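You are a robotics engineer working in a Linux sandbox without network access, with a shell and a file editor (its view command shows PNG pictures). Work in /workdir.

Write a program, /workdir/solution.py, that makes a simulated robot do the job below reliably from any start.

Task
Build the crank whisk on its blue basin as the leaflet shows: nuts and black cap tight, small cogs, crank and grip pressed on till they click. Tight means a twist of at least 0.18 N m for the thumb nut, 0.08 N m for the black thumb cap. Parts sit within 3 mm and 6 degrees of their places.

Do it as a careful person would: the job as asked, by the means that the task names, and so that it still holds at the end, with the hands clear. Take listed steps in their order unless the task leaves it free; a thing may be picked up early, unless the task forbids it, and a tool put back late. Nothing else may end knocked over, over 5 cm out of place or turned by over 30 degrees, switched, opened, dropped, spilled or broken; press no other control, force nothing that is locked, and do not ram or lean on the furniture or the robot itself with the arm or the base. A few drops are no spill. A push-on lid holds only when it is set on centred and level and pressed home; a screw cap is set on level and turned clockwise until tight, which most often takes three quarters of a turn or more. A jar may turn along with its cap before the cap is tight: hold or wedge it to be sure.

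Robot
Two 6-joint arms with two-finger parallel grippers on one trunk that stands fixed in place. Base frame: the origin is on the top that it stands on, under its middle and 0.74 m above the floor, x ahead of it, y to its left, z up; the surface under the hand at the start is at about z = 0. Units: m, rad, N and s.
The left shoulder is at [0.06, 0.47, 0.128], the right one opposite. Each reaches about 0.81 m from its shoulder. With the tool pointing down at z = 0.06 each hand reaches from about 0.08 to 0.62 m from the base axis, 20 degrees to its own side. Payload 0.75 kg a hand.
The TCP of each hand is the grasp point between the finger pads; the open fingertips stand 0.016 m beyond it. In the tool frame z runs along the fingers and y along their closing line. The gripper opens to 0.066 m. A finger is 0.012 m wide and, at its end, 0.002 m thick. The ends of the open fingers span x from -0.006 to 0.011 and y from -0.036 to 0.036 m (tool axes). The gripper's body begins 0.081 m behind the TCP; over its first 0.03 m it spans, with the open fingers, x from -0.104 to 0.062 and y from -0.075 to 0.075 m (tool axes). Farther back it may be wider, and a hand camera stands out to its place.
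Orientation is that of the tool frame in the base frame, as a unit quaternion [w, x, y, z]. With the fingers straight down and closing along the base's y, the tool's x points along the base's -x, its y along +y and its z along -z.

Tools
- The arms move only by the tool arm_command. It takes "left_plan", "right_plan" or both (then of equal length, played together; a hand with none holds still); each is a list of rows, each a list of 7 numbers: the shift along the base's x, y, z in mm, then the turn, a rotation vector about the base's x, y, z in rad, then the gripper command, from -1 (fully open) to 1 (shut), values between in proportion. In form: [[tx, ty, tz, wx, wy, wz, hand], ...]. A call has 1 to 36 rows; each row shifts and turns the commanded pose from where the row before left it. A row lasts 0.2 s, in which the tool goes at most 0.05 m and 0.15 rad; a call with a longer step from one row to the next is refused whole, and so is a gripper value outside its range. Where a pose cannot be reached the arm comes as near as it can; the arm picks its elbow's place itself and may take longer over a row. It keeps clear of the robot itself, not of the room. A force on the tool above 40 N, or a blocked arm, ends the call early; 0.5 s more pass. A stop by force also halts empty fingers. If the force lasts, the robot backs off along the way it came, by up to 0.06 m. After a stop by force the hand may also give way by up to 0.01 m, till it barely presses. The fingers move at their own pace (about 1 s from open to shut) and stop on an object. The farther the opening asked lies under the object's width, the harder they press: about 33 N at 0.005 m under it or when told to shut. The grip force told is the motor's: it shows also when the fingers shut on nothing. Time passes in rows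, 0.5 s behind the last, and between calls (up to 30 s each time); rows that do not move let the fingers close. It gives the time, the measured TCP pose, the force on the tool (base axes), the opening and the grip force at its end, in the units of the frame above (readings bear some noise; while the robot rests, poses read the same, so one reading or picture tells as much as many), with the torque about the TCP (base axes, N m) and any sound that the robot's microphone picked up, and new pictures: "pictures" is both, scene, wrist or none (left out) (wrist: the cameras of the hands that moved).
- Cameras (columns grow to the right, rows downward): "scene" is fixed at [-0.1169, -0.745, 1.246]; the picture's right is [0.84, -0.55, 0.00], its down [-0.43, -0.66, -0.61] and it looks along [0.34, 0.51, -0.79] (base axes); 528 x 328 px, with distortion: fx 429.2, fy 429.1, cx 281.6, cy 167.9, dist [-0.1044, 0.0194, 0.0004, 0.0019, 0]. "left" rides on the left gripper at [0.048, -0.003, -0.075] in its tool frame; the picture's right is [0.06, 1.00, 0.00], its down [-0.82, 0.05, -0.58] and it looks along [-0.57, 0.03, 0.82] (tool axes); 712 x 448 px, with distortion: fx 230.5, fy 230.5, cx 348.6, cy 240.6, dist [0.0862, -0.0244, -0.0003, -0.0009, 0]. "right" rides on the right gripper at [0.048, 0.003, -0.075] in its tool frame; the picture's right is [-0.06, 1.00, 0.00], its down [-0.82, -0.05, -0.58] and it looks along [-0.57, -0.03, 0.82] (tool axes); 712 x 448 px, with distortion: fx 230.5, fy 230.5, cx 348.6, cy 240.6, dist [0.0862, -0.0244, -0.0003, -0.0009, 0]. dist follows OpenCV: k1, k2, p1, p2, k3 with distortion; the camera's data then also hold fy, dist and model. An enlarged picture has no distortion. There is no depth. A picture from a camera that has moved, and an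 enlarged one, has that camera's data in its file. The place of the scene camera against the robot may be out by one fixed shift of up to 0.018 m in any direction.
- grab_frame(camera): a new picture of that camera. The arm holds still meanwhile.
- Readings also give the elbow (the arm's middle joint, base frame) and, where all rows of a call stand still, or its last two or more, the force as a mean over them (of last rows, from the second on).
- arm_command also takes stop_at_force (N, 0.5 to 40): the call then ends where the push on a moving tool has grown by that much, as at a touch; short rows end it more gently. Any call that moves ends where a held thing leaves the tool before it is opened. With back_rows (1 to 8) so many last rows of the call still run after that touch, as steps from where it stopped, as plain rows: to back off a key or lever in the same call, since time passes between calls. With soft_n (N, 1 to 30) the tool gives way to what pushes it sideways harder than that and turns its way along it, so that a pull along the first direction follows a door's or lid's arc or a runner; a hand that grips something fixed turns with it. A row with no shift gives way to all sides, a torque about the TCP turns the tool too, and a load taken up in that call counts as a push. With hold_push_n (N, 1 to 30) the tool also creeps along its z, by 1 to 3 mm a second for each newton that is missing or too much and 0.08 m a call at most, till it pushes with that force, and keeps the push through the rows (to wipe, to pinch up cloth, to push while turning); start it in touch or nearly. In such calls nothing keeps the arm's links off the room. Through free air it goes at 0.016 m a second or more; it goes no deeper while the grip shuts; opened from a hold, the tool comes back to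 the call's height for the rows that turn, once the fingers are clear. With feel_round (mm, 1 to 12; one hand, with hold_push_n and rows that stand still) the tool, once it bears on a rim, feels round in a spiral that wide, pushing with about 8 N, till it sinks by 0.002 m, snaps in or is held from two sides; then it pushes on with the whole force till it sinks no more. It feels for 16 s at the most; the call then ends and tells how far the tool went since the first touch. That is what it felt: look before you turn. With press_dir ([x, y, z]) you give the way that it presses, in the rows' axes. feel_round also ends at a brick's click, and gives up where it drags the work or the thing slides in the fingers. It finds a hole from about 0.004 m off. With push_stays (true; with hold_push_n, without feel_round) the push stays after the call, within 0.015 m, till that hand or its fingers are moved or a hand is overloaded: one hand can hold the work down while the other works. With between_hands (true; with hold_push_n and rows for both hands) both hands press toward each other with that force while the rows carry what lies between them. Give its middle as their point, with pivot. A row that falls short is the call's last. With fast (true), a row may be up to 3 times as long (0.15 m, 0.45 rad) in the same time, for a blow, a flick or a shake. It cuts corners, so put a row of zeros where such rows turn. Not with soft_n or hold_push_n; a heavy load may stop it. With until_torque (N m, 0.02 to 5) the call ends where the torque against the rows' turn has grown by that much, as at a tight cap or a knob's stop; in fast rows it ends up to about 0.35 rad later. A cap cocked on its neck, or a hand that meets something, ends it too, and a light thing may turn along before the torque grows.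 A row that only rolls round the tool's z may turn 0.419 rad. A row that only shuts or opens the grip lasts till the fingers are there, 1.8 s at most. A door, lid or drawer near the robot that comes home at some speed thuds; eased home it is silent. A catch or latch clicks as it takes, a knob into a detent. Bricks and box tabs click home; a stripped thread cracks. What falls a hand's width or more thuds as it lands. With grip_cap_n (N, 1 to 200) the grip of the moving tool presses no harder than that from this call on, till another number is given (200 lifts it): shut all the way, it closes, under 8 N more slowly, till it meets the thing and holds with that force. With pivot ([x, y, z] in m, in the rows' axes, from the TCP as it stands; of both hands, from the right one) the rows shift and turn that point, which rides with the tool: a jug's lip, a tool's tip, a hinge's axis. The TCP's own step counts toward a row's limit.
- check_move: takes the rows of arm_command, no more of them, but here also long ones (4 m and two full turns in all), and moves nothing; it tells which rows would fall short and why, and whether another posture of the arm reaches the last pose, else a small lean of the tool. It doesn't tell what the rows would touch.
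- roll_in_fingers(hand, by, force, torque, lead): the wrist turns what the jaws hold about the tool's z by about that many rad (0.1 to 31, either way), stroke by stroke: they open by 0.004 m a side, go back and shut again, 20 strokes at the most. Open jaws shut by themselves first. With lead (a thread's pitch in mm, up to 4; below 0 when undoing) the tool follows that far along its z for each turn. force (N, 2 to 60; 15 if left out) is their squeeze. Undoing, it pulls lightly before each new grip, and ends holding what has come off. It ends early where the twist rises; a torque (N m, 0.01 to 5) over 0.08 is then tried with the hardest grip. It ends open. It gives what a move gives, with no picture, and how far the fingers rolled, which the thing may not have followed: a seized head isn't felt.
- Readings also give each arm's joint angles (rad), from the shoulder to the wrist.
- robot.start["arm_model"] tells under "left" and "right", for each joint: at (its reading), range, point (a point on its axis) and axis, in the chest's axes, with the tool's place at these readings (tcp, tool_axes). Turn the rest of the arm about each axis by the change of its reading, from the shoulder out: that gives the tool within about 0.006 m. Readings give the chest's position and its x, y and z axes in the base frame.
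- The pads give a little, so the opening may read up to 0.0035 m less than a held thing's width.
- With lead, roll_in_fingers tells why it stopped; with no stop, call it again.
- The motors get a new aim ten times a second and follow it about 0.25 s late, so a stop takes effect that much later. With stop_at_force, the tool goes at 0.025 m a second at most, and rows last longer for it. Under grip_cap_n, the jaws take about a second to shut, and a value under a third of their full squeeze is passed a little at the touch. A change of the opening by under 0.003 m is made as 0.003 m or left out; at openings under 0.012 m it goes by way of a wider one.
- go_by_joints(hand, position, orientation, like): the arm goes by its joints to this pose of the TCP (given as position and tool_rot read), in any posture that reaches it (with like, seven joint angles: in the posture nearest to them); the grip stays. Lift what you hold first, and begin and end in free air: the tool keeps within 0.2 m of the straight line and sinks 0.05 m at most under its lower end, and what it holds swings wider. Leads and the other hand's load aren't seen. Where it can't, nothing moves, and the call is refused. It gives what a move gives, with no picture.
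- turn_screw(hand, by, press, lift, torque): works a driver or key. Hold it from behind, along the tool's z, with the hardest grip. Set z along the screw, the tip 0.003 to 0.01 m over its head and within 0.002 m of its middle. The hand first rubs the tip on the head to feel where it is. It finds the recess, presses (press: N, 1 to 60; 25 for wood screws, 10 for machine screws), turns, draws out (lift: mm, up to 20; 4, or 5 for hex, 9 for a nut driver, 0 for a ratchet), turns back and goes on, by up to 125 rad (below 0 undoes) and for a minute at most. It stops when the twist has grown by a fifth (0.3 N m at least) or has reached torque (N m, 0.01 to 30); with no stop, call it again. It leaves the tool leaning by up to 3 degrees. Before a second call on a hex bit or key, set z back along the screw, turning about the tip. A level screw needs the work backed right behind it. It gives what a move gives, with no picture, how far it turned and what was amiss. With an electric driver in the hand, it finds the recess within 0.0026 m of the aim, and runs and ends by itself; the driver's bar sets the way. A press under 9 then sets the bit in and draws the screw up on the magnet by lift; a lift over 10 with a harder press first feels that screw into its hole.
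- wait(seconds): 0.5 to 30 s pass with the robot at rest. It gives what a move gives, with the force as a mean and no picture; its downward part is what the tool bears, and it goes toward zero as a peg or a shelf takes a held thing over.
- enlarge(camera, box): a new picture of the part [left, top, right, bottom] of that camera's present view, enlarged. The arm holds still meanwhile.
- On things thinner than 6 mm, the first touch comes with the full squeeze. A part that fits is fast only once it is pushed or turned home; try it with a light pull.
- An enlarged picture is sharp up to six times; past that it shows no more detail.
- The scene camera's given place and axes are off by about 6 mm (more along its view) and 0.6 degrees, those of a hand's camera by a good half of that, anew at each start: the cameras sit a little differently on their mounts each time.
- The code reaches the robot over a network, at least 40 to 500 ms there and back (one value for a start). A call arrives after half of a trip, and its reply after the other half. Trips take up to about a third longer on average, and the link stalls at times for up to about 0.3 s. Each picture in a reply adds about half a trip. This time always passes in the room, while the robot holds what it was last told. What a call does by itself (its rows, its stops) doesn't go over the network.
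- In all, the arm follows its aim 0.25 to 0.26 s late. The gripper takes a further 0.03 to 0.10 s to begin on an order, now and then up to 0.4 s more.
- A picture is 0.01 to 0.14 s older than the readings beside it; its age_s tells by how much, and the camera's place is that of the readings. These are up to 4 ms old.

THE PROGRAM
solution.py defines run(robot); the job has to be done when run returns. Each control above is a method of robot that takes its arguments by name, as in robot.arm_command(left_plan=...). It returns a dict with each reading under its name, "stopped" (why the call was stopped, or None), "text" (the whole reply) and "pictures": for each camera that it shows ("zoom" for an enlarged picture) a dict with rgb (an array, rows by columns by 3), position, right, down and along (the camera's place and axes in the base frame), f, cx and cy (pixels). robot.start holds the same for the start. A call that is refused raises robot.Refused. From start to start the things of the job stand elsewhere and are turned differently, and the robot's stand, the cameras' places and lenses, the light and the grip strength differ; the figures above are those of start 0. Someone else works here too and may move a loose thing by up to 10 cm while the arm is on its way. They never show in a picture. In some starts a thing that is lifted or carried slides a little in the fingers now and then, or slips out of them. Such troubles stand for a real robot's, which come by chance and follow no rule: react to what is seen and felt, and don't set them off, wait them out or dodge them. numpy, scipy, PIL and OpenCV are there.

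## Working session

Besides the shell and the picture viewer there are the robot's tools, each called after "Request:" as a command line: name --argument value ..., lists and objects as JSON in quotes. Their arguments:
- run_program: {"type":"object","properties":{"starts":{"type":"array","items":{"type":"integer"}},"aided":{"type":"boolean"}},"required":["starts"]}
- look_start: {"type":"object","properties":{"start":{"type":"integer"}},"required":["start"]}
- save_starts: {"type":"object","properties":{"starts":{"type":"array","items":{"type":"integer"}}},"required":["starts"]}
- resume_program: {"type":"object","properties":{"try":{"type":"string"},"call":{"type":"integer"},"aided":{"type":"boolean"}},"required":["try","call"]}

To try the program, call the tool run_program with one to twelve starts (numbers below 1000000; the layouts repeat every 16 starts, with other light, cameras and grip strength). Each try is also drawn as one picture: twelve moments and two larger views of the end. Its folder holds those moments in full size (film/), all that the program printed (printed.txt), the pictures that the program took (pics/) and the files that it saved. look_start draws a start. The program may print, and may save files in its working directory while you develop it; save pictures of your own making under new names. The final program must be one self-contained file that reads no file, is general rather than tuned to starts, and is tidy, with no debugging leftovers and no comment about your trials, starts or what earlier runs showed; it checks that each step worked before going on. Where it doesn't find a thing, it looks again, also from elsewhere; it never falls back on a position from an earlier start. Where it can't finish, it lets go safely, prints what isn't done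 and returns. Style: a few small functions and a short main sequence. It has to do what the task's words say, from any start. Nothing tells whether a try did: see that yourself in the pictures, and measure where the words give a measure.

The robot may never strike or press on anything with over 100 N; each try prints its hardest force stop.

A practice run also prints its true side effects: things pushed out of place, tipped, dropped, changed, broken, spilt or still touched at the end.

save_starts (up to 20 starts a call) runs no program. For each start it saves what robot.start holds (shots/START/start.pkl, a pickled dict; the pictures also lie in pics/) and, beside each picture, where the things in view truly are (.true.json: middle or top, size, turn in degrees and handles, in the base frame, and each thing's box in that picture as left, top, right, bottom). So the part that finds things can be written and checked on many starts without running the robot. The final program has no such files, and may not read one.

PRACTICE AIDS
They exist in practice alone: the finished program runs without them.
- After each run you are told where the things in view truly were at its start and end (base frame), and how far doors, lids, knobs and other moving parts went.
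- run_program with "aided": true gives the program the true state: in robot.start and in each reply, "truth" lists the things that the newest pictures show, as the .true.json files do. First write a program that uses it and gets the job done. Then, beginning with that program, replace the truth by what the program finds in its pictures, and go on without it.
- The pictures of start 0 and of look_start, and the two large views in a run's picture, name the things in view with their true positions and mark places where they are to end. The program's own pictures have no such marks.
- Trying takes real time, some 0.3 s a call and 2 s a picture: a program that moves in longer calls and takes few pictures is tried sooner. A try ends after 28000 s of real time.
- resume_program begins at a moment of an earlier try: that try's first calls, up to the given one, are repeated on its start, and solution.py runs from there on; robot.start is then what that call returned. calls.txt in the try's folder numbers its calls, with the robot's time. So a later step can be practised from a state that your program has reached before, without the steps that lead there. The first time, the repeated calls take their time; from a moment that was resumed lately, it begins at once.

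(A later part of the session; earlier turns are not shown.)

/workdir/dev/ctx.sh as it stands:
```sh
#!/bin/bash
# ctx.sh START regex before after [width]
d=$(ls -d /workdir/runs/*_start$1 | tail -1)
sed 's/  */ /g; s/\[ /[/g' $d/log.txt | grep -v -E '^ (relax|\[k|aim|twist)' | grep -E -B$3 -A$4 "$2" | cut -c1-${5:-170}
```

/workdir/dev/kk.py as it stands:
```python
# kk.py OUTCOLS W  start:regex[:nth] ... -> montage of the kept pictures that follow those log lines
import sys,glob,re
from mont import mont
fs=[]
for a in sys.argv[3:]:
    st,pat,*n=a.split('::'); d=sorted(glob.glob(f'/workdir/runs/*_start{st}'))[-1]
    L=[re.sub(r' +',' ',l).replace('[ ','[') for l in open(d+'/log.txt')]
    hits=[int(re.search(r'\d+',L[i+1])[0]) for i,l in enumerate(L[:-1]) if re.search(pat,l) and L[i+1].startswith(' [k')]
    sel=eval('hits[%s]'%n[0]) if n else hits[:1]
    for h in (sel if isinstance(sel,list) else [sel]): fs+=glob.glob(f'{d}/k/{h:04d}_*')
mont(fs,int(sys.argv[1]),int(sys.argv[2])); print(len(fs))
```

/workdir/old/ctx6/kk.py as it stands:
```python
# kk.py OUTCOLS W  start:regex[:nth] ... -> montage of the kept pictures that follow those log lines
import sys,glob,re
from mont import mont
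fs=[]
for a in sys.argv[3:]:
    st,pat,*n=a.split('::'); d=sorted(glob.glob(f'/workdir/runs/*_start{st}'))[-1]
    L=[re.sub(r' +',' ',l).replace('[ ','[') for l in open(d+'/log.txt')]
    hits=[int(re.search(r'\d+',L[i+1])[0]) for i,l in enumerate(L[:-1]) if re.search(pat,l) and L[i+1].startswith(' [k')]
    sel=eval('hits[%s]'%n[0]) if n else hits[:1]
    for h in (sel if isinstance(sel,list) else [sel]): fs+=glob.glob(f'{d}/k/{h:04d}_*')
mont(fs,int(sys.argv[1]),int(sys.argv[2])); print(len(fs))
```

```bash
cd /workdir; dev/ctx.sh 88 "FAILED install Failed\('the beater" 5 3 200 | head -30; dev/ctx.sh 81 "FAILED" 6 3 200 | head -40
```

```text
 travel left [84.11 379.49 144.38] spare 5.0 top 302.285
 see beater 0.73 at [100.18 377.26 13.06] moved [-0.98 0.1 0.75 0.17 0.01 0.02] | err [0.19 0.04 1.06] tilt 0.2/0 yaw -23.0
 see beater 0.73 at [100.2 377.26 12.91] moved [0.01 -0. -0.15 -0.04 -0.01 0.04] | err [0.19 0.08 0.91] tilt 0.2/0 yaw -23.0
 width 9.0 33.1 held0 [34.26 1.81 87.69]
 see beater 0.17 at [97.39 376.67 39.96] moved [-1.88 0.6 -2.04 -0.23 -0.06 31.56] | err [-2.7 1.84 26.96] tilt 0.2/1 yaw -18.0
FAILED install Failed('the beater has slipped') 249.3 call 182 
 travel left [-23.37 68.87 315.88] spare 3.462 top 315.884
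 see whisk 0.76 at [0.59 -0.2 -0.3 ] moved [0.59 -0.2 -0.3 0.04 -0.02 0.02] | err [0.57 -0.24 -0.4 ] tilt 0.0/0 yaw -90.0
 travel left [-240.6 -118.4 114.15] spare -0.137 top 313.153
--
 travel left [134.43 39.11 141.87] spare 5.0 top 321.335
 see beater 0.75 at [148.19 21.56 12.87] moved [-0.1 0.78 0.49 0.03 -0.22 0.05] | err [0.11 0.45 0.87] tilt 0.1/0 yaw 142.0
 see beater 0.75 at [147.73 21.49 12.74] moved [-0.47 -0.07 -0.13 -0.02 0.13 0. ] | err [-0.23 0.39 0.74] tilt 0.1/0 yaw 142.0
 width 9.0 32.7 held0 [45.98 -0.43 83.82]
 see beater 0.22 at [148.95 29.22 26.62] moved [0.99 5.11 -6.26 1.64 0.21 30.5 ] | err [1.3 2.3 12.57] tilt 2.4/0 yaw 138.0
FAILED install Failed('the beater has slipped') 306.9 call 216 
 travel left [-18.9 120.78 294.74] spare 4.194 top 294.736
 see whisk 0.69 at [0.42 -0.21 0.04] moved [-0.13 0.06 0.34 0.06 0.01 -0.05] | err [0.43 -0.27 -0.06] tilt 0.1/0 yaw -90.0
 travel left [99.27 122.14 127.58] spare 1.663 top 296.415
 see guard 0.74 at [59.62 -225.27 13.38] moved [-0.14 0.6 0.02 0.15 0.07 -0.11] | err [0.38 -0.33 -0.06] tilt 0.1/0 yaw -90.0
 width 10.9 33.0 held0 [13. -50.81 28.31]
 see guard 0.66 at [58.98 -225.69 43.03] moved [-0.95 -0.23 0.64 -0.2 -0.53 -0.01] | err [0.65 -0.69 -0.06] tilt 0.5/0 yaw -90.0
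 held [12.48 -51.76 27.88] [-0.5 -0.01 -0.87] width 10.9
 travel right [-258.37 196.95 49.77] spare 0.693 top 264.784
 >> 1851.5 stopped in row 7 (right hand): the held thing left the tool; the commanded pose is now the measured one
FAILED install Failed('the guard has slipped out') 1851.5 call 1186 
 travel right [-48.6 -61.34 312.73] spare 5.0 top 314.783
 see whisk 0.78 at [3.09 0.47 -0.29] moved [-2.6 0.79 -0.76 0.08 0.43 0.79] | err [0.55 -0.61 -0.4 ] tilt 0.4/0 yaw -89.0
 travel right [-74.82 -470.82 320.8 ] spare 5.0 top 336.361
--
 travel left [-72.37 478.04 320.44] spare 5.0 top 358.016
 travel right [23.93 -224.27 84.58] spare 5.0 top 322.421
 see guard 0.71 at [-30.86 -226.39 13.19] moved [-0.26 -2.04 1.37 0.35 0.42 -0. ] | err [-0.22 -1.47 0.24] tilt 0.6/0 yaw -90.0
 see guard 0.66 at [-30.78 -226.63 13.46] moved [0.08 -0.24 0.28 -0.29 0.13 0.13] | err [-0.11 -1.53 0.4 ] tilt 0.4/0 yaw -90.0
 width 31.0 32.8 held0 [-46.26 -1.02 37.23]
 see guard 0.14 at [-29.17 -225.77 41.27] moved [3.59 0.84 -1.04 0.72 2.36 -0.15] | err [5.09 0.89 25.65] tilt 2.5/0 yaw -90.0
FAILED install Failed('the guard has slipped') 1967.5 call 1260 
 travel right [-44.25 -105.18 299.48] spare 5.0 top 299.48
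 see whisk 0.64 at [3.67 0.86 0.16] moved [-2.11 0.13 -2.2 -0.07 -0.02 1.14] | err [0.64 -0.07 0.06] tilt 0.1/0 yaw -89.0
 travel right [-2.8 -324.4 309. ] spare 5.0 top 309.004
--
 see grip 0.81 at [58.35 19.65 166.06] moved [41.27 -37.3 -1.12 0.37 -0.22 -53.85] | err [1.41 1.68 -0.29] tilt 0.2/1 yaw 18.0
CRANK off 106.333 right
 swing left 1009.163 [0.47 0.16 -0.87]
 travel right [-74.82 -470.82 320.8 ] spare 5.0 top 336.192
 travel left [33.22 11.25 240.78] spare 5.0 top 358.025
 see whisk 0.4 at [7.32 -0.91 0.27] moved [3.85 -2.21 -0.09 0.11 0.06 -0.24] | err [4.39 -2.03 0.17] tilt 0.1/0 yaw -89.0
FAILED align_crank Failed('the whisk is not where it was') 2101.7 call 1352 
 travel left [-20.54 67.37 317.2 ] spare 5.0 top 317.205
 see whisk 0.59 at [4.57 0.5 0.45] moved [1.1 -0.8 0.09 0.06 -0.03 -0.27] | err [1.54 -0.56 0.35] tilt 0.1/0 yaw -89.0
 travel left [-72.37 478.04 320.44] spare 5.0 top 338.095
```

```bash
cd /workdir; dev/ctx.sh 89 "FAILED install Failed\('the guard is not in" 32 22 190 | head -60
```

```text
 see thumb cap 0.72 at [-2.84 0.46 170.14] moved [0.02 -0.18 -0.43 0.42 0.19 41.92] | err [-0.79 0.42 -0.56] tilt 0.5/0 yaw -107.0
 seated [-1.47 1.15 -0. 0.32 0.32 0. ] basin [-1.37 -0.69 0.54]
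 >> 1602.9 stopped in row 13 (right hand): the torque grew by the amount asked; the commanded pose is now the measured one
 stroke 0.136 25.7 [-94.66 -189.12 321.85 236.37 -337.99 -1245.64] [-0.3, 0.23, 0.45]
 see whisk 0.68 at [-1.66 -0.9 -0.34] moved [-0.29 -0.22 0.01 0.01 0.07 -0.08] | err [-0.59 0.09 -0.44] tilt 0.1/0 yaw -90.0
 see thumb cap 0.69 at [-2.86 0.43 169.76] moved [0.09 0.25 -0.39 0.62 0.15 58.82] | err [-0.8 0.37 -0.94] tilt 0.6/0 yaw 180.0
 seated [-1.33 1.35 -0.4 0.44 0.41 -0. ] basin [-1.53 -0.92 0.46]
== CK done thumb cap call 1187 t 1615.9
INSTALL guard [1. 0. 88.5]
 route guard 14.451 direct 14.451 right take 0.181 put 14.271 left 0.0 G [0. 0.13 -0.99] 11.0 to [-0.53 -0.91 100.16] [0. 0. 1.]
 route guard 14.709 direct 14.709 right take 0.438 put 14.271 left 0.0 G [0. 0.13 -0.99] 11.0 to [-0.53 -0.91 100.16] [0. 0. 1.]
 travel right [27.97 -259.09 84.98] spare 1.302 top 252.988
 see guard 0.78 at [80.11 -260. 14.01] moved [-0.78 -0.82 -0.19 0.3 0.03 0.15] | err [-0.82 0.1 0.19] tilt 0.5/0 yaw 101.0
 see guard 0.75 at [80.35 -260.42 13.54] moved [0.24 -0.42 -0.47 0.1 0.36 0.12] | err [-0.48 -0.45 0.03] tilt 0.1/0 yaw 101.0
 width 10.9 32.6 held0 [-1.29 -50.56 33.49]
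 see guard 0.79 at [80.07 -260.47 43.21] moved [1.07 0.36 0.08 0.5 -0.79 -0.09] | err [-0.95 -0.61 -0.14] tilt 1.1/0 yaw 101.0
 held [-1.44 -51.68 33.41] [0.15 0.01 -0.99] width 10.9
 travel right [71. -3.77 246.4 ] spare 4.09 top 269.158
 see guard 0.76 at [-4. -27. 205.33] moved [-0.25 2.18 -5.79 2.98 -0.35 -0.11] | err [0.56 0.34 0.62] tilt 3.5/4 yaw -90.0
 held [-0.2 -51.98 39.46] [0.1 -0. -1. ] width 10.9
 see whisk 0.85 at [0.05 -0.54 -0.57] moved [1.58 0.38 -0.23 -0.06 -0.02 0.07] | err [1.02 0.53 -0.67] tilt 0.1/0 yaw -90.0
 see guard 0.68 at [1.39 3.91 114.84] moved [-0.57 3.72 2.5 9.76 2.25 0.19] | err [0.65 0.56 0.14] tilt 9.6/10 yaw -89.0
 held [3.74 -52.5 37.31] [-0.07 0.04 -1. ] width 10.9
 see whisk 0.5 at [0.64 -0.4 0.17] moved [0.63 0.02 0.73 0.01 -0.01 0.04] | err [1.63 0.59 0.07] tilt 0.0/0 yaw -90.0
 lower 0 [0.85 0.58 7.62 2.72 -2.52 0.14] lead [2. -1. -47. 5. 20. -5.]
 lower 0 [0.44 1.47 -0.75 2.4 -2.33 0.37] lead [-0. 7. -77. 5. 43. -5.]
 see guard 0.68 at [2.1 0.12 99.71] moved [0.05 -0.88 -0.2 -2.63 -0.53 -0.2 ] | err [1.1 0. -0.01] tilt 2.9/3 yaw -89.0
 held [2.87 -52.49 37.53] [-0.03 0.03 -1. ] width 10.9
 on [0.48 0.52 -0.95 -0.23 -2.86 0.31]
 see whisk 0.55 at [0.06 -1.52 -5.32] moved [-0.56 -1.1 -5.48 0.06 -0.37 -0.24] | err [0.67 -0.58 -5.42] tilt 0.4/0 yaw -90.0
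 see guard 0.66 at [-0.17 -0.63 101.3 ] moved [-0.53 1. 6.12 0.05 -0.27 0.72] | err [0.51 0.35 0.15] tilt 0.3/0 yaw -89.0
 seated [-0.53 1. 6.12 0.05 -0.27 0.72] basin [-0.63 -1.63 0.33]
FAILED install Failed('the guard is not in its place') 1655.2 call 1223 
 travel right [-38.74 -89.01 302.17] spare 2.157 top 302.167
 see whisk 0.54 at [0.03 0.42 -2.12] moved [0.66 2.05 3.2 -0.07 -0.15 -0.42] | err [0.87 1.5 -2.22] tilt 0.2/0 yaw -90.0
 route guard 1038.455 direct 1038.455 right take 1022.978 put 15.476 left 0.0 G [0. 0.13 -0.99] 11.0 to [0.74 0.56 98.38] [0. 0. 1.]
 route guard 16.627 direct 16.627 right take 1.185 put 15.442 left 0.0 G [0. 0.13 -0.99] 11.0 to [0.74 0.56 98.38] [0. 0. 1.]
 travel right [110.73 -228.67 83.4 ] spare 5.0 top 306.258
 see guard 0.75 at [57.83 -225.49 13.84] moved [-2.14 -0.7 2.88 0.33 0.5 0.3 ] | err [-0.44 -0.36 0.52] tilt 0.1/0 yaw -90.0
 see guard 0.72 at [57.89 -225.56 13.59] moved [0.06 -0.07 -0.26 -0. 0.17 0. ] | err [-0.34 -0.43 0.1 ] tilt 0.1/0 yaw -90.0
 width 10.9 33.1 held0 [5.55 51.31 30.99]
 see guard 0.72 at [56.07 -226.67 40.19] moved [0.15 0.35 -0.42 0.28 -1.14 0.03] | err [-1.33 0.49 0.37] tilt 0.6/0 yaw -90.0
 held [5.25 51.16 31.45] [-0.12 0.01 -0.99] width 10.9
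 travel right [72.35 2.03 242.23] spare -0.348 top 240.294
 see guard 0.71 at [-9.88 -33.2 205.32] moved [-0.17 -0.12 0.77 0.08 0.75 0.14] | err [-0.09 0.33 0.74] tilt 0.8/1 yaw -90.0
 held [5.27 51.33 30.66] [-0.12 0. -0.99] width 10.9
 see whisk 0.63 at [-1.06 -0.37 -0.71] moved [-0.81 -0.93 1.41 0.04 -0.07 -0.5 ] | err [-0.14 0.59 -0.81] tilt 0.1/0 yaw -90.0
 see guard 0.49 at [10.47 -2.32 132.41] moved [1.47 -1.58 -2.93 1.31 -2.96 0.51] | err [-0.15 -1.52 4.55] tilt 5.7/6 yaw -91.0
 held [7.23 49.93 33.39] [-0.09 0.05 -0.99] width 10.9
 see whisk 0.63 at [-1.93 0.12 -1.3 ] moved [-0.73 0.56 -0.59 -0.05 -0.18 0.05] | err [-1.12 1.17 -1.4 ] tilt 0.2/0 yaw -90.0
 >> 1695.7 stopped in row 1 (right hand): the force on the tool passed its limit at 40 N (the readings are from after the stop); the commanded pose is now the measured one
 lower 0 [0.72 -0.36 33.33 1.93 -1.31 -0.11] lead [14. 31. -4. 18. 13. 6.]
 lower 1 [-0.74 0.63 33.79 2.12 -0.83 -0.1 ] lead [15. 25. 7. 13. 2. -2.]
 lower 2 [-0.51 1.34 33.6 1.69 -1.38 -0.02] lead [2. 6. -29. -1. 15. 4.]
 lower 3 [0.3 1.61 33.24 1.68 -1.55 0.14] lead [2. 0. -19. -0. 11. 0.]
```

```bash
cd /workdir; for d in runs/03[4-7]_*; do echo -n "$d "; grep "CRANK off" $d/log.txt | awk '{printf "%s ", $3}'; echo; done | grep " .*[0-9]"; sed -n '/INSTALL thumb cap/,/INSTALL guard/p' runs/037_start89/log.txt | grep -v "\[k\|relax\|aim\|see whisk" | tr -s ' ' | cut -c1-150 | tail -32
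```

```text
runs/034_start50 10.398 
runs/034_start52 37.432 -0.682 -2.793 
runs/034_start53 3.026 2.715 2.695 
runs/035_start71 0.463 
runs/035_start72 5.292 2.136 
runs/035_start75 40.835 1.278 
runs/035_start77 -0.039 
runs/037_start81 164.087 106.333 106.819 52.118 0.954 
runs/037_start82 1.392 
runs/037_start94 5.82 0.432 
 travel right [ 9.27 -8.47 236.12] spare 5.0 top 353.877
 see thumb cap 0.72 at [ -1.91 1.24 172.4 ] moved [-0.2 0.79 -0.87 0.45 0.27 -0.97] | err [-0.87 0.18 -1.3 ] tilt 0.5/0 yaw 180.0
 see thumb cap 0.7 at [ -2.08 1.31 172.61] moved [ 0.06 0.24 0.58 0.19 -0.45 59.05] | err [-1.04 0.26 -1.09] tilt 0.4/0 yaw 180.0
 stroke 1.371 25.7 [-2.43 1.81 -0.28 -4.15 -9. -4.95] [0.5, -0.1, 0.13]
 see thumb cap 0.73 at [ -2.17 0.85 172.51] moved [-0.23 -0.42 -0.54 0.14 0. 5.98] | err [-1.12 0.78 -1.19] tilt 0.6/0 yaw 37.0
 seated [-1.28 1.35 2.37 0.48 0.29 0. ] basin [-0.89 -0.49 0.33]
 stroke 1.369 26.1 [ -4.26 -2.98 6.82 -3.14 -13.93 -3.07] [0.29, -0.16, 0.09]
 see thumb cap 0.76 at [ -2.37 0.94 171.95] moved [ 0.02 -0.2 -0.49 0.58 0.17 42.79] | err [-1.31 0.87 -0.76] tilt 0.6/0 yaw -107.0
 seated [-1.21 1.08 1.88 0.47 0.36 -0. ] basin [-1.16 -0.14 0.37]
 stroke 1.373 24.6 [ -0.07 -4.91 11.09 -4.09 -16.11 1.2 ] [0.47, -0.18, 0.14]
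 see thumb cap 0.71 at [ -2.56 0.62 172.04] moved [-0.02 0.05 -0.11 0.63 0.39 14.19] | err [-1.49 0.54 -0.66] tilt 0.7/0 yaw 105.0
 seated [-1.18 1.06 1.77 0.57 0.46 0. ] basin [-1.38 -0.44 0.42]
 stroke 1.372 25.4 [-2.2 0.81 0.17 1.07 -9.62 -2.78] [0.52, -0.17, 0.17]
 see thumb cap 0.71 at [ -2.76 0.82 171.39] moved [-0.11 0.44 -0.48 0.66 0.25 21.15] | err [-1.71 0.73 -1.31] tilt 0.7/0 yaw -38.0
 seated [-1.22 1.42 1.29 0.6 0.36 -0. ] basin [-1.54 -0.6 0.32]
 stroke 1.376 25.7 [-4.65 -0.75 0.7 -6.27 -9.43 -1.24] [0.49, -0.23, 0.17]
 see thumb cap 0.7 at [ -2.71 0.75 170.94] moved [-0.02 -0.21 -0.55 0.42 0.36 -1.87] | err [-0.66 0.69 -0.76] tilt 0.6/0 yaw 179.0
 seated [-1.19 1.12 0.74 0.43 0.35 -0. ] basin [-1.53 -0.36 0.45]
 stroke 1.375 25.7 [ 0.91 -1.6 4.75 -6.39 -11.3 -1.27] [0.36, -0.08, 0.13]
 see thumb cap 0.71 at [ -2.71 0.59 170.5 ] moved [-0.4 0.35 -0.31 0.54 0.27 5.2 ] | err [-0.66 0.51 -1.2 ] tilt 0.6/0 yaw 36.0
 seated [-1.54 1.4 0.43 0.52 0.29 0. ] basin [-1.17 -0.81 0.56]
 stroke 1.369 25.7 [ -3.05 0.31 5.12 -1.95 -11.88 -9.92] [0.29, -0.1, 0.16]
 see thumb cap 0.72 at [ -2.84 0.46 170.14] moved [ 0.02 -0.18 -0.43 0.42 0.19 41.92] | err [-0.79 0.42 -0.56] tilt 0.5/0 yaw -107.0
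 seated [-1.47 1.15 -0. 0.32 0.32 0. ] basin [-1.37 -0.69 0.54]
 >> 1602.9 stopped in row 13 (right hand): the torque grew by the amount asked; the commanded pose is now the measured one
 twist 0.119 0.021 [-0.15, -0.09, 0.24]
 twist 0.136 0.029 [-0.3, 0.23, 0.45]
 stroke 0.136 25.7 [ -94.66 -189.12 321.85 236.37 -337.99 -1245.64] [-0.3, 0.23, 0.45]
 see thumb cap 0.69 at [ -2.86 0.43 169.76] moved [ 0.09 0.25 -0.39 0.62 0.15 58.82] | err [-0.8 0.37 -0.94] tilt 0.6/0 yaw 180.0
 seated [-1.33 1.35 -0.4 0.44 0.41 -0. ] basin [-1.53 -0.92 0.46]
== CK done thumb cap call 1187 t 1615.9
INSTALL guard [ 1. 0. 88.5]
```

```bash
cd /workdir; sed -n '/INSTALL grip/,/CRANK off/p' runs/037_start81/log.txt | grep -v "relax\|aim\|twist\|seated\|stroke\|held\|lower" | tr -s ' ' | cut -c1-120 | awk '/\[k/{printf " %s\n",$1; next}{printf "\n%s",$0}' | grep -v '^$' | awk 'NR<200' | grep "see whisk\|INSTALL\|travel\|>>\|see grip\|see crank" | cut -c1-70,110-140 | head -70
```

```text
INSTALL grip [54.7 0. 8.5]
 travel left [-72.37 478.04 320.44] spare 5.0 top 320.445
 travel right [ -48.09 -392.44 58.96] spare 5.0 top 322.827
 see grip 0.82 at [ -57.52 -443.64 24.18] moved [-3.41 -0.96 5.8 -6.38ilt 84.6/85 [k212]
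 see grip 0.76 at [ -57.49 -443.38 24.1 ] moved [ 0.03 0.26 -0.08 0.4 4.4/85 yaw  [k213]
 see grip 0.79 at [ -58.63 -443.7 54.46] moved [-0.06 -0.16 0.39 0.97 lt 83.6/84  [k214]
 travel right [ 1.26 -56.74 225.8 ] spare -0.086 top 225.802
 see grip 0.77 at [ 2.71 -52.44 201.7 ] moved [ 0.02 0.14 0.01 0.27 -00.2/1 yaw - [k215]
 see whisk 0.66 at [ 0.83 2.44 -0.36] moved [-1.41 1.4 0.26 0.01 0.45 0 yaw -88.0 [k216]
 see crank 0.69 at [ 1.37 1.9 159.19] moved [-0.3 -0.52 2.05 0.48 -0.26/0 yaw -89 [k217]
 see grip 0.78 at [ 2.59 -53.27 197.19] moved [ 0.02 -0.01 0.03 0.1 -0 0.9/0 yaw  [k218]
 see whisk 0.65 at [1.87 2.39 0.65] moved [ 0.2 -0.04 1.02 0.03 0.34 - yaw -88.0 [k219]
 see crank 0.64 at [ 1.52 1.87 159.56] moved [-0.69 0.06 -0.64 -0.1 -00.5/0 yaw - [k220]
 see grip 0.85 at [ 3.06 -52.59 171.21] moved [-0.06 -0.33 0.14 -0.57 t 2.6/3 yaw [k221]
 see whisk 0.61 at [1.19 3.36 0.73] moved [-1.32 1.03 0.09 0.11 0.31 0yaw -88.0 [k222]
 see grip 0.86 at [ 3.65 -54.34 168.89] moved [ 1.67 -2.3 -3.9 0.08 0.0.7/2 yaw - [k223]
 travel right [ -0.53 -59.17 264.05] spare 5.0 top 264.988
 see whisk 0.62 at [1.26 1.45 0.22] moved [-0.51 -1.71 -0.51 -0.03 0.2.2/0 yaw -8 [k224]
 see grip 0.68 at [ 3.78 -54.43 169. ] moved [-0.18 1.71 0.62 0.84 0.4.9/2 yaw -8 [k225]
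 see whisk 0.66 at [0.94 1.94 1.17] moved [-0.77 0.43 0.94 0.01 0.22 00 yaw -88.0 [k226]
 see grip 0.69 at [ 3.92 -54.08 168.83] moved [ 0.43 -0.07 -1.11 -0.28lt 0.8/2 ya [k227]
 >> 1521.3 heard: snap
 see whisk 0.61 at [ 0.94 1.92 -0.08] moved [-0.42 -0. -1.25 -0.03 0.3 0.4/0 yaw  [k228]
 see grip 0.68 at [ 4.61 -53.6 166.9 ] moved [ 0.6 0.43 0.98 0.31 -0.2.0/2 yaw -8 [k229]
INSTALL thumb cap [ 0. 0. 63.]
 travel right [ -74.82 -470.82 320.8 ] spare 5.0 top 321.178
 travel left [-74.98 421.42 68.84] spare 5.0 top 321.256
 travel left [ 3.51 7.56 234.73] spare 0.124 top 234.725
 see whisk 0.77 at [1.92 2. 0.08] moved [ 0.25 0.01 0.16 0.17 0.46 -0. yaw -88.0 [k234]
 see whisk 0.77 at [2.13 1.25 0.68] moved [-0.65 -0.42 0.61 0.1 0.48 00 yaw -88.0 [k236]
 see whisk 0.75 at [ 1.49 1.08 -0.04] moved [-1.55 0.02 -0.72 0.14 0.6 0.7/0 yaw  [k238]
 travel left [ -9.63 -1.56 235.89] spare 1.976 top 235.833
 see whisk 0.62 at [ 5.64 -1.17 3.7 ] moved [ 2.92 -1.99 3.74 0.24 0.30.5/0 yaw - [k240]
 see whisk 0.63 at [ 5.4 -0.3 2.25] moved [-0.98 1.32 -1.44 0.2 0.17 00 yaw -88.0 [k242]
 see whisk 0.67 at [4.44 0.61 0.84] moved [-1.28 1.29 -1.41 0.21 0.14 /0 yaw -88. [k244]
 see whisk 0.71 at [ 4.23 -0.04 0.95] moved [-0.48 -0.24 0.11 0.1 0.05.1/0 yaw -8 [k246]
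 see whisk 0.4 at [ 4.46 -0.14 0.28] moved [ 0.13 0.08 -0.67 0.14 0.07.2/0 yaw -8 [k248]
 see whisk 0.48 at [ 4.43 0.13 -0.25] moved [-0.16 0.53 -0.52 0.19 0.00.2/0 yaw - [k250]
 see whisk 0.64 at [ 4.67 -0.22 0.51] moved [0.1 0.01 0.76 0.09 0.05 00 yaw -88.0 [k252]
 see whisk 0.71 at [ 4.46 -0.34 0.05] moved [-0.3 0.05 -0.46 0.14 0.06.2/0 yaw -8 [k254]
 see whisk 0.66 at [ 4.85 -0.64 0.74] moved [ 0.28 -0.04 0.69 0.02 0.01/0 yaw -88 [k256]
 see whisk 0.7 at [ 5.48 -0.67 0.54] moved [ 0.53 0.01 -0.2 0.08 -0.01.1/0 yaw -8 [k258]
 >> 1797.5 stopped in row 3 (left hand): the torque grew by the amounteasured one
 see whisk 0.67 at [ 5.64 -0.33 0.47] moved [ 0.18 0.48 -0.08 -0.01 0. 0.0/0 yaw  [k260]
INSTALL guard [ 1. 0. 88.5]
 travel left [-72.37 478.04 320.44] spare 5.0 top 357.087
 travel right [ 111.2 -201. 78.98] spare 5.0 top 323.024
 travel right [-258.37 196.95 49.77] spare 0.693 top 264.784
 travel right [-48.6 -61.34 312.73] spare 5.0 top 314.783
 see whisk 0.78 at [ 3.09 0.47 -0.29] moved [-2.6 0.79 -0.76 0.08 0.43.4/0 yaw -8 [k265]
 travel right [ -74.82 -470.82 320.8 ] spare 5.0 top 336.361
 travel left [-294.08 248.12 317.36] spare 5.0 top 323.185
 travel left [-226.24 212.83 73.67] spare 5.0 top 315.561
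 travel left [ 76.27 5.02 243.85] spare -0.23 top 255.373
 see whisk 0.83 at [ 5.16 -0.13 0.77] moved [ 1.26 -0.45 1.07 -0.06 0. 0.3/0 yaw  [k272]
 see whisk 0.63 at [5.52 0.26 1.45] moved [-0.11 0.27 0.68 -0.01 0.27  yaw -89.0 [k274]
 see whisk 0.71 at [5.69 0.56 2.36] moved [-0.34 0.28 0.91 -0.09 0.05 1/0 yaw -89 [k276]
INSTALL guard [-1. 0. 88.5]
 travel left [-72.37 478.04 320.44] spare 5.0 top 358.016
 travel right [ 23.93 -224.27 84.58] spare 5.0 top 322.421
 travel right [ -44.25 -105.18 299.48] spare 5.0 top 299.48
 see whisk 0.64 at [3.67 0.86 0.16] moved [-2.11 0.13 -2.2 -0.07 -0.021/0 yaw -89 [k281]
 travel right [ -2.8 -324.4 309. ] spare 5.0 top 309.004
 travel right [ 15.88 -227.7 84.5 ] spare 5.0 top 310.652
 travel right [-65.92 -0.98 244.26] spare 0.758 top 268.833
 see whisk 0.76 at [3. 0.26 0.68] moved [-0.62 -0.72 0.52 -0.01 0.09 0 yaw -89.0 [k288]
 see whisk 0.68 at [ 3.1 0.82 -0.26] moved [-0.08 0.53 -0.94 0. 0.08 -1/0 yaw -89 [k290]
 see whisk 0.63 at [3.3 0.77 0.08] moved [ 0.05 -0.04 0.34 0.1 0.1 -0.0 yaw -89.0 [k292]
 travel right [ -6.89 -56.61 312.62] spare 3.217 top 313.625
 see whisk 0.58 at [2.93 0.87 0.42] moved [-0.57 0.29 0.34 0.02 0.04 00 yaw -89.0 [k294]
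```

```bash
cd /workdir; cat > /tmp/kn.py <<'E'
import sys,glob,cv2,numpy as np
st=sys.argv[1]; cols=int(sys.argv[2]); W=int(sys.argv[3])
d=sorted(glob.glob(f'/workdir/runs/*_start{st}'))[-1] if '_' not in st else '/workdir/runs/'+st
ims=[]
for n in sys.argv[4:]:
    f=glob.glob(f'{d}/k/{int(n):04d}_*')[0]; im=cv2.imread(f); im=cv2.resize(im,(W,W*448//712),interpolation=cv2.INTER_AREA)
    cv2.putText(im,f.split('/')[-1],(3,12),0,.4,(0,255,255),1); ims.append(im)
while len(ims)%cols: ims.append(ims[0]*0)
cv2.imwrite('/tmp/m.png',np.vstack([np.hstack(ims[i:i+cols]) for i in range(0,len(ims),cols)]))
E
cp /tmp/kn.py dev/kn.py; python dev/kn.py 81 4 400 238 240 242 244 246 248 250 252 256 260 265 294
```

```text
(no output)
```

View /tmp/m.png

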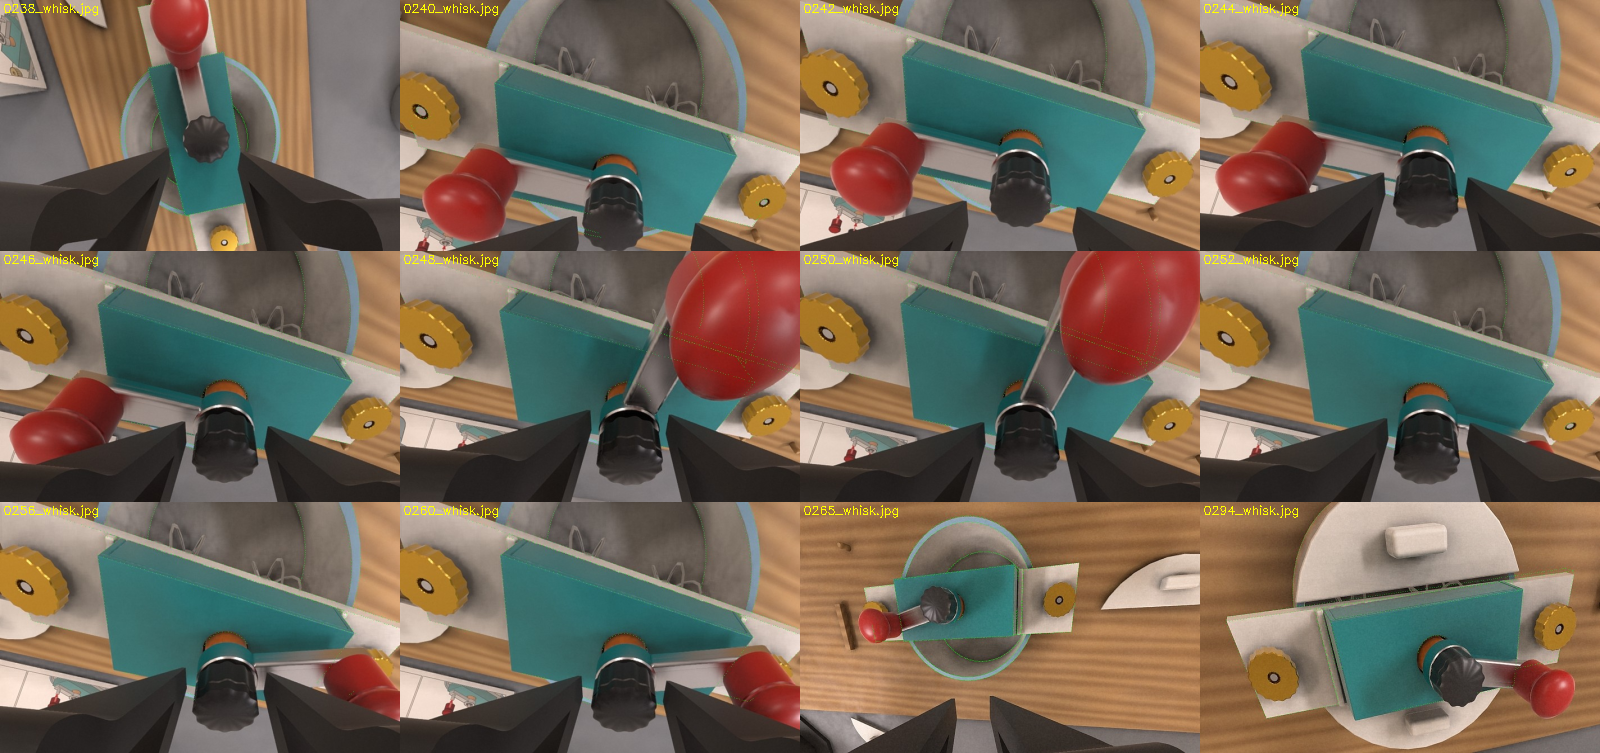

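```bash
cd /workdir; sed -n '/INSTALL thumb cap/,/INSTALL guard/p' runs/037_start81/log.txt | grep "TIGHTEN\|stroke\|aim\|see thumb\|>>" | tr -s ' ' | cut -c1-170 | sed 's/moved.*| //' | tail -34; for d in runs/03[4-7]_*; do echo -n "$d "; sed -n '/INSTALL thumb cap/,/INSTALL guard/p' $d/log.txt | grep TIGHTEN | tr -s ' ' | tr '\n' ' '; grep -m1 "CRANK off" $d/log.txt;  echo; done | grep TIGHT
```

```text
 see thumb cap 0.93 at [ 3.2 1.35 173.49] err [ 1.28 -0.69 -0.21] tilt 0.6/0 yaw 1.0
 see thumb cap 0.97 at [ 3.2 1.52 173.63] err [ 1.2 -0.48 -0.07] tilt 0.0/0 yaw 1.0
TIGHTEN left 21 [ 0.25 0.06 -0.97]
 see thumb cap 0.78 at [ 7.09 -1.38 175.37] err [ 4.99 -3.43 1.67] tilt 0.8/0 yaw 1.0
 see thumb cap 0.79 at [ 6.19 -0.13 174.65] err [ 4.09 -2.18 0.95] tilt 0.8/0 yaw 1.0
 aim 1 0.755 above 0.044
 aim 0 0.677 above 0.027
 stroke 1.367 25.7 [-4.61 -4.62 8.47 -2.94 1.78 2.56] [-0.22, -0.33, 0.23]
 see thumb cap 0.78 at [ 5.27 0.59 173.52] err [ 2.21 -1.44 -0.18] tilt 0.5/0 yaw -142.0
 aim 1 0.47 above 4.263
 stroke 1.369 25.4 [-1.67 1. -2.14 -2.49 5.7 3.41] [-0.28, -0.48, 0.22]
 see thumb cap 0.75 at [ 5. 0.34 173.44] err [ 1.92 -1.68 0.74] tilt 0.6/0 yaw 74.0
 aim 0 0.753 above -5.483
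 stroke 1.364 26.0 [-1.11 2.82 -7.02 1.85 17.51 -3.25] [-0.07, -0.28, 0.16]
 see thumb cap 0.75 at [ 5.57 0.35 172.74] err [ 2.46 -1.69 0.03] tilt 0.8/0 yaw -54.0
 aim 2 0.293 above 3.674
 stroke 1.362 25.4 [-1.67 -3.02 7.49 0.95 5.11 -3.65] [-0.16, -0.37, 0.18]
 see thumb cap 0.77 at [ 5.55 0.1 171.92] err [ 2.48 -0.93 -0.78] tilt 0.5/0 yaw 176.0
 aim 3 0.711 above -2.991
 stroke 1.368 24.2 [-2.52 -3.92 4.67 4.18 3.83 3.42] [-0.18, -0.53, 0.21]
 see thumb cap 0.75 at [ 5.55 -0.08 171.99] err [ 2.47 -1.11 0.29] tilt 0.6/0 yaw 28.0
 aim 7 1.309 above -0.538
 stroke 1.362 24.8 [-2. -0.45 8.65 -0.35 3.14 0.88] [-0.22, -0.52, 0.21]
 see thumb cap 0.78 at [ 5.4 -0.02 171.35] err [ 2.33 -1.04 -0.35] tilt 0.5/0 yaw -113.0
 aim 2 0.621 above 1.151
 stroke 1.367 25.7 [-3.94 -2. 6.16 2.31 5.97 0.29] [-0.21, -0.31, 0.23]
 see thumb cap 0.76 at [ 5.44 -0.5 171.18] err [ 2.37 -1.53 0.48] tilt 0.5/0 yaw 104.0
 aim 0 0.726 above -8.254
 stroke 1.35 26.4 [ -3.11 -2.14 5.23 -1.82 4.84 -15.71] [-0.06, -0.25, 0.39]
 see thumb cap 0.75 at [ 6.19 -0.49 170.91] err [ 2.13 -1.53 0.21] tilt 0.5/0 yaw 4.0
 aim 7 0.893 above -0.577
 >> 1797.5 stopped in row 3 (left hand): the torque grew by the amount asked; the commanded pose is now the measured one
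 stroke -1.144 25.7 [ -193.95 -40.68 70.66 514.59 -51.11 -2515.94] [-0.53, -0.09, 0.22]
 see thumb cap 0.77 at [ 6.47 -0.15 170.68] err [ 2.41 -1.18 -0.02] tilt 0.5/0 yaw 4.0
runs/034_start49 TIGHTEN left 21 [ 0.25 0.06 -0.97] TIGHTEN left 21 [ 0.3 0.07 -0.95] TIGHTEN left 21 [ 0.25 0.06 -0.97] TIGHTEN right 19 [-0.17 0.26 -0.95] 
runs/034_start50 TIGHTEN left 41 [ 0. 0. -1.] CRANK off 10.398 right
runs/034_start52 TIGHTEN right 21 [-0.24 0.29 -0.93] CRANK off 37.432 right
runs/034_start53 TIGHTEN left 21 [ 0.37 0.08 -0.93] CRANK off 3.026 right
runs/034_start54 TIGHTEN right 21 [-0.2 0.24 -0.95] 
runs/035_start71 TIGHTEN right 41 [ 0. 0. -1.] CRANK off 0.463 right
runs/035_start72 TIGHTEN right 21 [-0.2 0.24 -0.95] CRANK off 5.292 right
runs/035_start73 TIGHTEN right 21 [-0.1 0.12 -0.99] 
runs/035_start75 TIGHTEN left 21 [ 0.25 0.05 -0.97] CRANK off 40.835 right
runs/035_start77 TIGHTEN right 41 [ 0. 0. -1.] CRANK off -0.039 right
runs/037_start81 TIGHTEN left 21 [ 0.25 0.06 -0.97] CRANK off 164.087 right
runs/037_start82 TIGHTEN left 41 [ 0. 0. -1.] CRANK off 1.392 right
runs/037_start89 TIGHTEN right 21 [-0.16 0.2 -0.97] 
runs/037_start94 TIGHTEN right 21 [-0.13 0.16 -0.98] TIGHTEN right 21 [-0.17 0.2 -0.97] CRANK off 5.82 right
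```

```bash
cd /workdir; cat dev/sv.py dev/ds.py; dev/py dev/kk.py 2 712 '89::see whisk 0.55 at \[ *0.06' '89::see guard 0.68 at \[ *1.39' '89::see whisk 0.54 at \[ *0.03' '89::see guard 0.76 at \[ *-4'
```

```text
import sys; sys.path.insert(0,'/workdir/dev')
import main
from main import *
import glob
from mont import mont
STATE['quiet']=True
RUNS={int(d.split('start')[1]):d for d in glob.glob('/workdir/runs/029_*')+glob.glob('/workdir/runs/030_*')}
def load(pattern): return unpickle(sorted(glob.glob(pattern), key=os.path.getmtime)[-1], vars(main))
def unpack(d):
    v=View(cv2.imdecode(d['png'],1),d['f'],d['centre'],d['T'],[(Shape(*jaws(d['width'],FINGER_HULL),spacing=20),d['tool'])]); v.q=d['q']; return v
def old_shop(st):
    d = pickle.load(open(glob.glob(RUNS[st]+'/ck/*.pkl')[0], 'rb')); shop = Shop.__new__(Shop); shop.arms = []; shop.chance=0
    for ad in d['arms']:
        a = Arm.__new__(Arm); a.__dict__.update(ad); a.part=None; a.opening=OPEN; shop.arms.append(a)
    shop.basin, shop.leaflet = Part(BASIN, pose(Z * BOARD_TOP), pose()), Part(LEAFLET, pose([283, -270, 0]))
    shop.parts = [shop.basin, shop.leaflet, Part(STANDS, pose(Z * BOARD_TOP))]
    return shop
def survey(st):
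    S=pickle.load(open(RUNS[st]+'/survey.pkl','rb')); shop=old_shop(st)
    T0=shop.leaflet.T; shop.leaflet.T=best_fit(LEAFLET.shape,pose(np.outer(np.arange(-80,81,16),Y))@T0,[unpack(d) for d in S['data'] if d['tag']=='patch' and d['k'] in (7,8)],8,lambda T: gap(T,T0)/[10,200,2,.01,.01,.03])[0]
    Ri=inv(S['room']); things={}
    for tr in [S['truth']]+[d['truth'] for d in S['data']]:
        for t in tr:
            if t['name'] in NAMES:
                c=apply(Ri,np.array(t['centre'])*1000)
                if not any(k[0]==t['name'] and norm(c-things[k][1])<25 for k in things): things[(t['name'],len(things))]=([x for x in STEPS if KNAME[x.name]==t['name']][0],c,t)
    return shop,S['data'],list(things.values())
import json, re
def rundir(st): return sorted(glob.glob(f'/workdir/runs/*_start{st}'))[-1]
def replay(d, k, arm, width=66):
    f = sorted(glob.glob(d + '/pics/*zoom.json'), key=lambda f: int(os.path.basename(f).split('_')[0]))[k - 1]; j = json.load(open(f))
    q = inverse(inv(arm.shoulder) @ camera_pose(j) @ inv(arm.mount))
    v = View(cv2.imread(f[:-4] + 'png')[:, :, ::-1].copy(), j['f'], (j['cx'], j['cy']), arm.camera(q, arm.errors), [(Shape(*jaws(width, FINGER_HULL), spacing=20), arm.tool(q))]); v.q = q
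    return v
def events(d, pat):
    L = [re.sub(r' +', ' ', l).replace('[ ', '[') for l in open(d + '/log.txt')]
    return [(l, int(re.search(r'\d+', L[i + 1])[0])) for i, l in enumerate(L[:-1]) if re.search(pat, l) and L[i + 1].startswith(' [k')]
# data set of logged observations: view, kind, result position, true position
from sv import *
def dataset(runs, name, stage=None):
    out=[]
    for d in sum((sorted(glob.glob(f'/workdir/runs/{p}*')) for p in runs),[]):
        cks=sorted(glob.glob(d+'/ck/*.pkl'),key=os.path.getmtime)
        if not cks: continue
        shop=load(cks[-1]); side='left'; width=66; st=''; ck=None
        L=[re.sub(r' +',' ',l).replace('[ ','[') for l in open(d+'/log.txt')]
        for i,l in enumerate(L[:-1]):
            m=re.match(r'INSTALL ([a-z ]+) \[',l)
            if m: st=m[1]
            m=re.match(r'== CK .* call (\d+)',l)
            if m: ck=glob.glob(d+f'/ck/*_{m[1]}.pkl')[0]
            m=re.match(r' travel (left|right)',l)
            if m: side=m[1]
            m=re.match(r' see ([a-z ]+) ([\d.]+) at \[(.*?)\] moved \[(.*?)\](?: \| err \[(.*?)\] tilt ([\d.]+)/(\d+) yaw ([-\d.]+))?',l)
            if m and m[1]==name and m[5] and (stage is None or st in stage):
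                held=any(x.startswith(' held') for x in L[i+2:i+3]) or 'slipped' in L[i+2]
                w=float(L[i+2].split()[-1]) if L[i+2].startswith(' held') else None
                out.append(dict(d=d,k=int(re.search(r'\d+',L[i+1])[0]),arm=shop.arms[side=='right'],ck=ck,stage=st,score=float(m[2]),at=np.array(m[3].split(),float),
                    moved=np.array(m[4].split(),float),err=np.array(m[5].split(),float),tilt=int(m[7]),yaw=float(m[8]),held=held,width=w))
    return out
4
```

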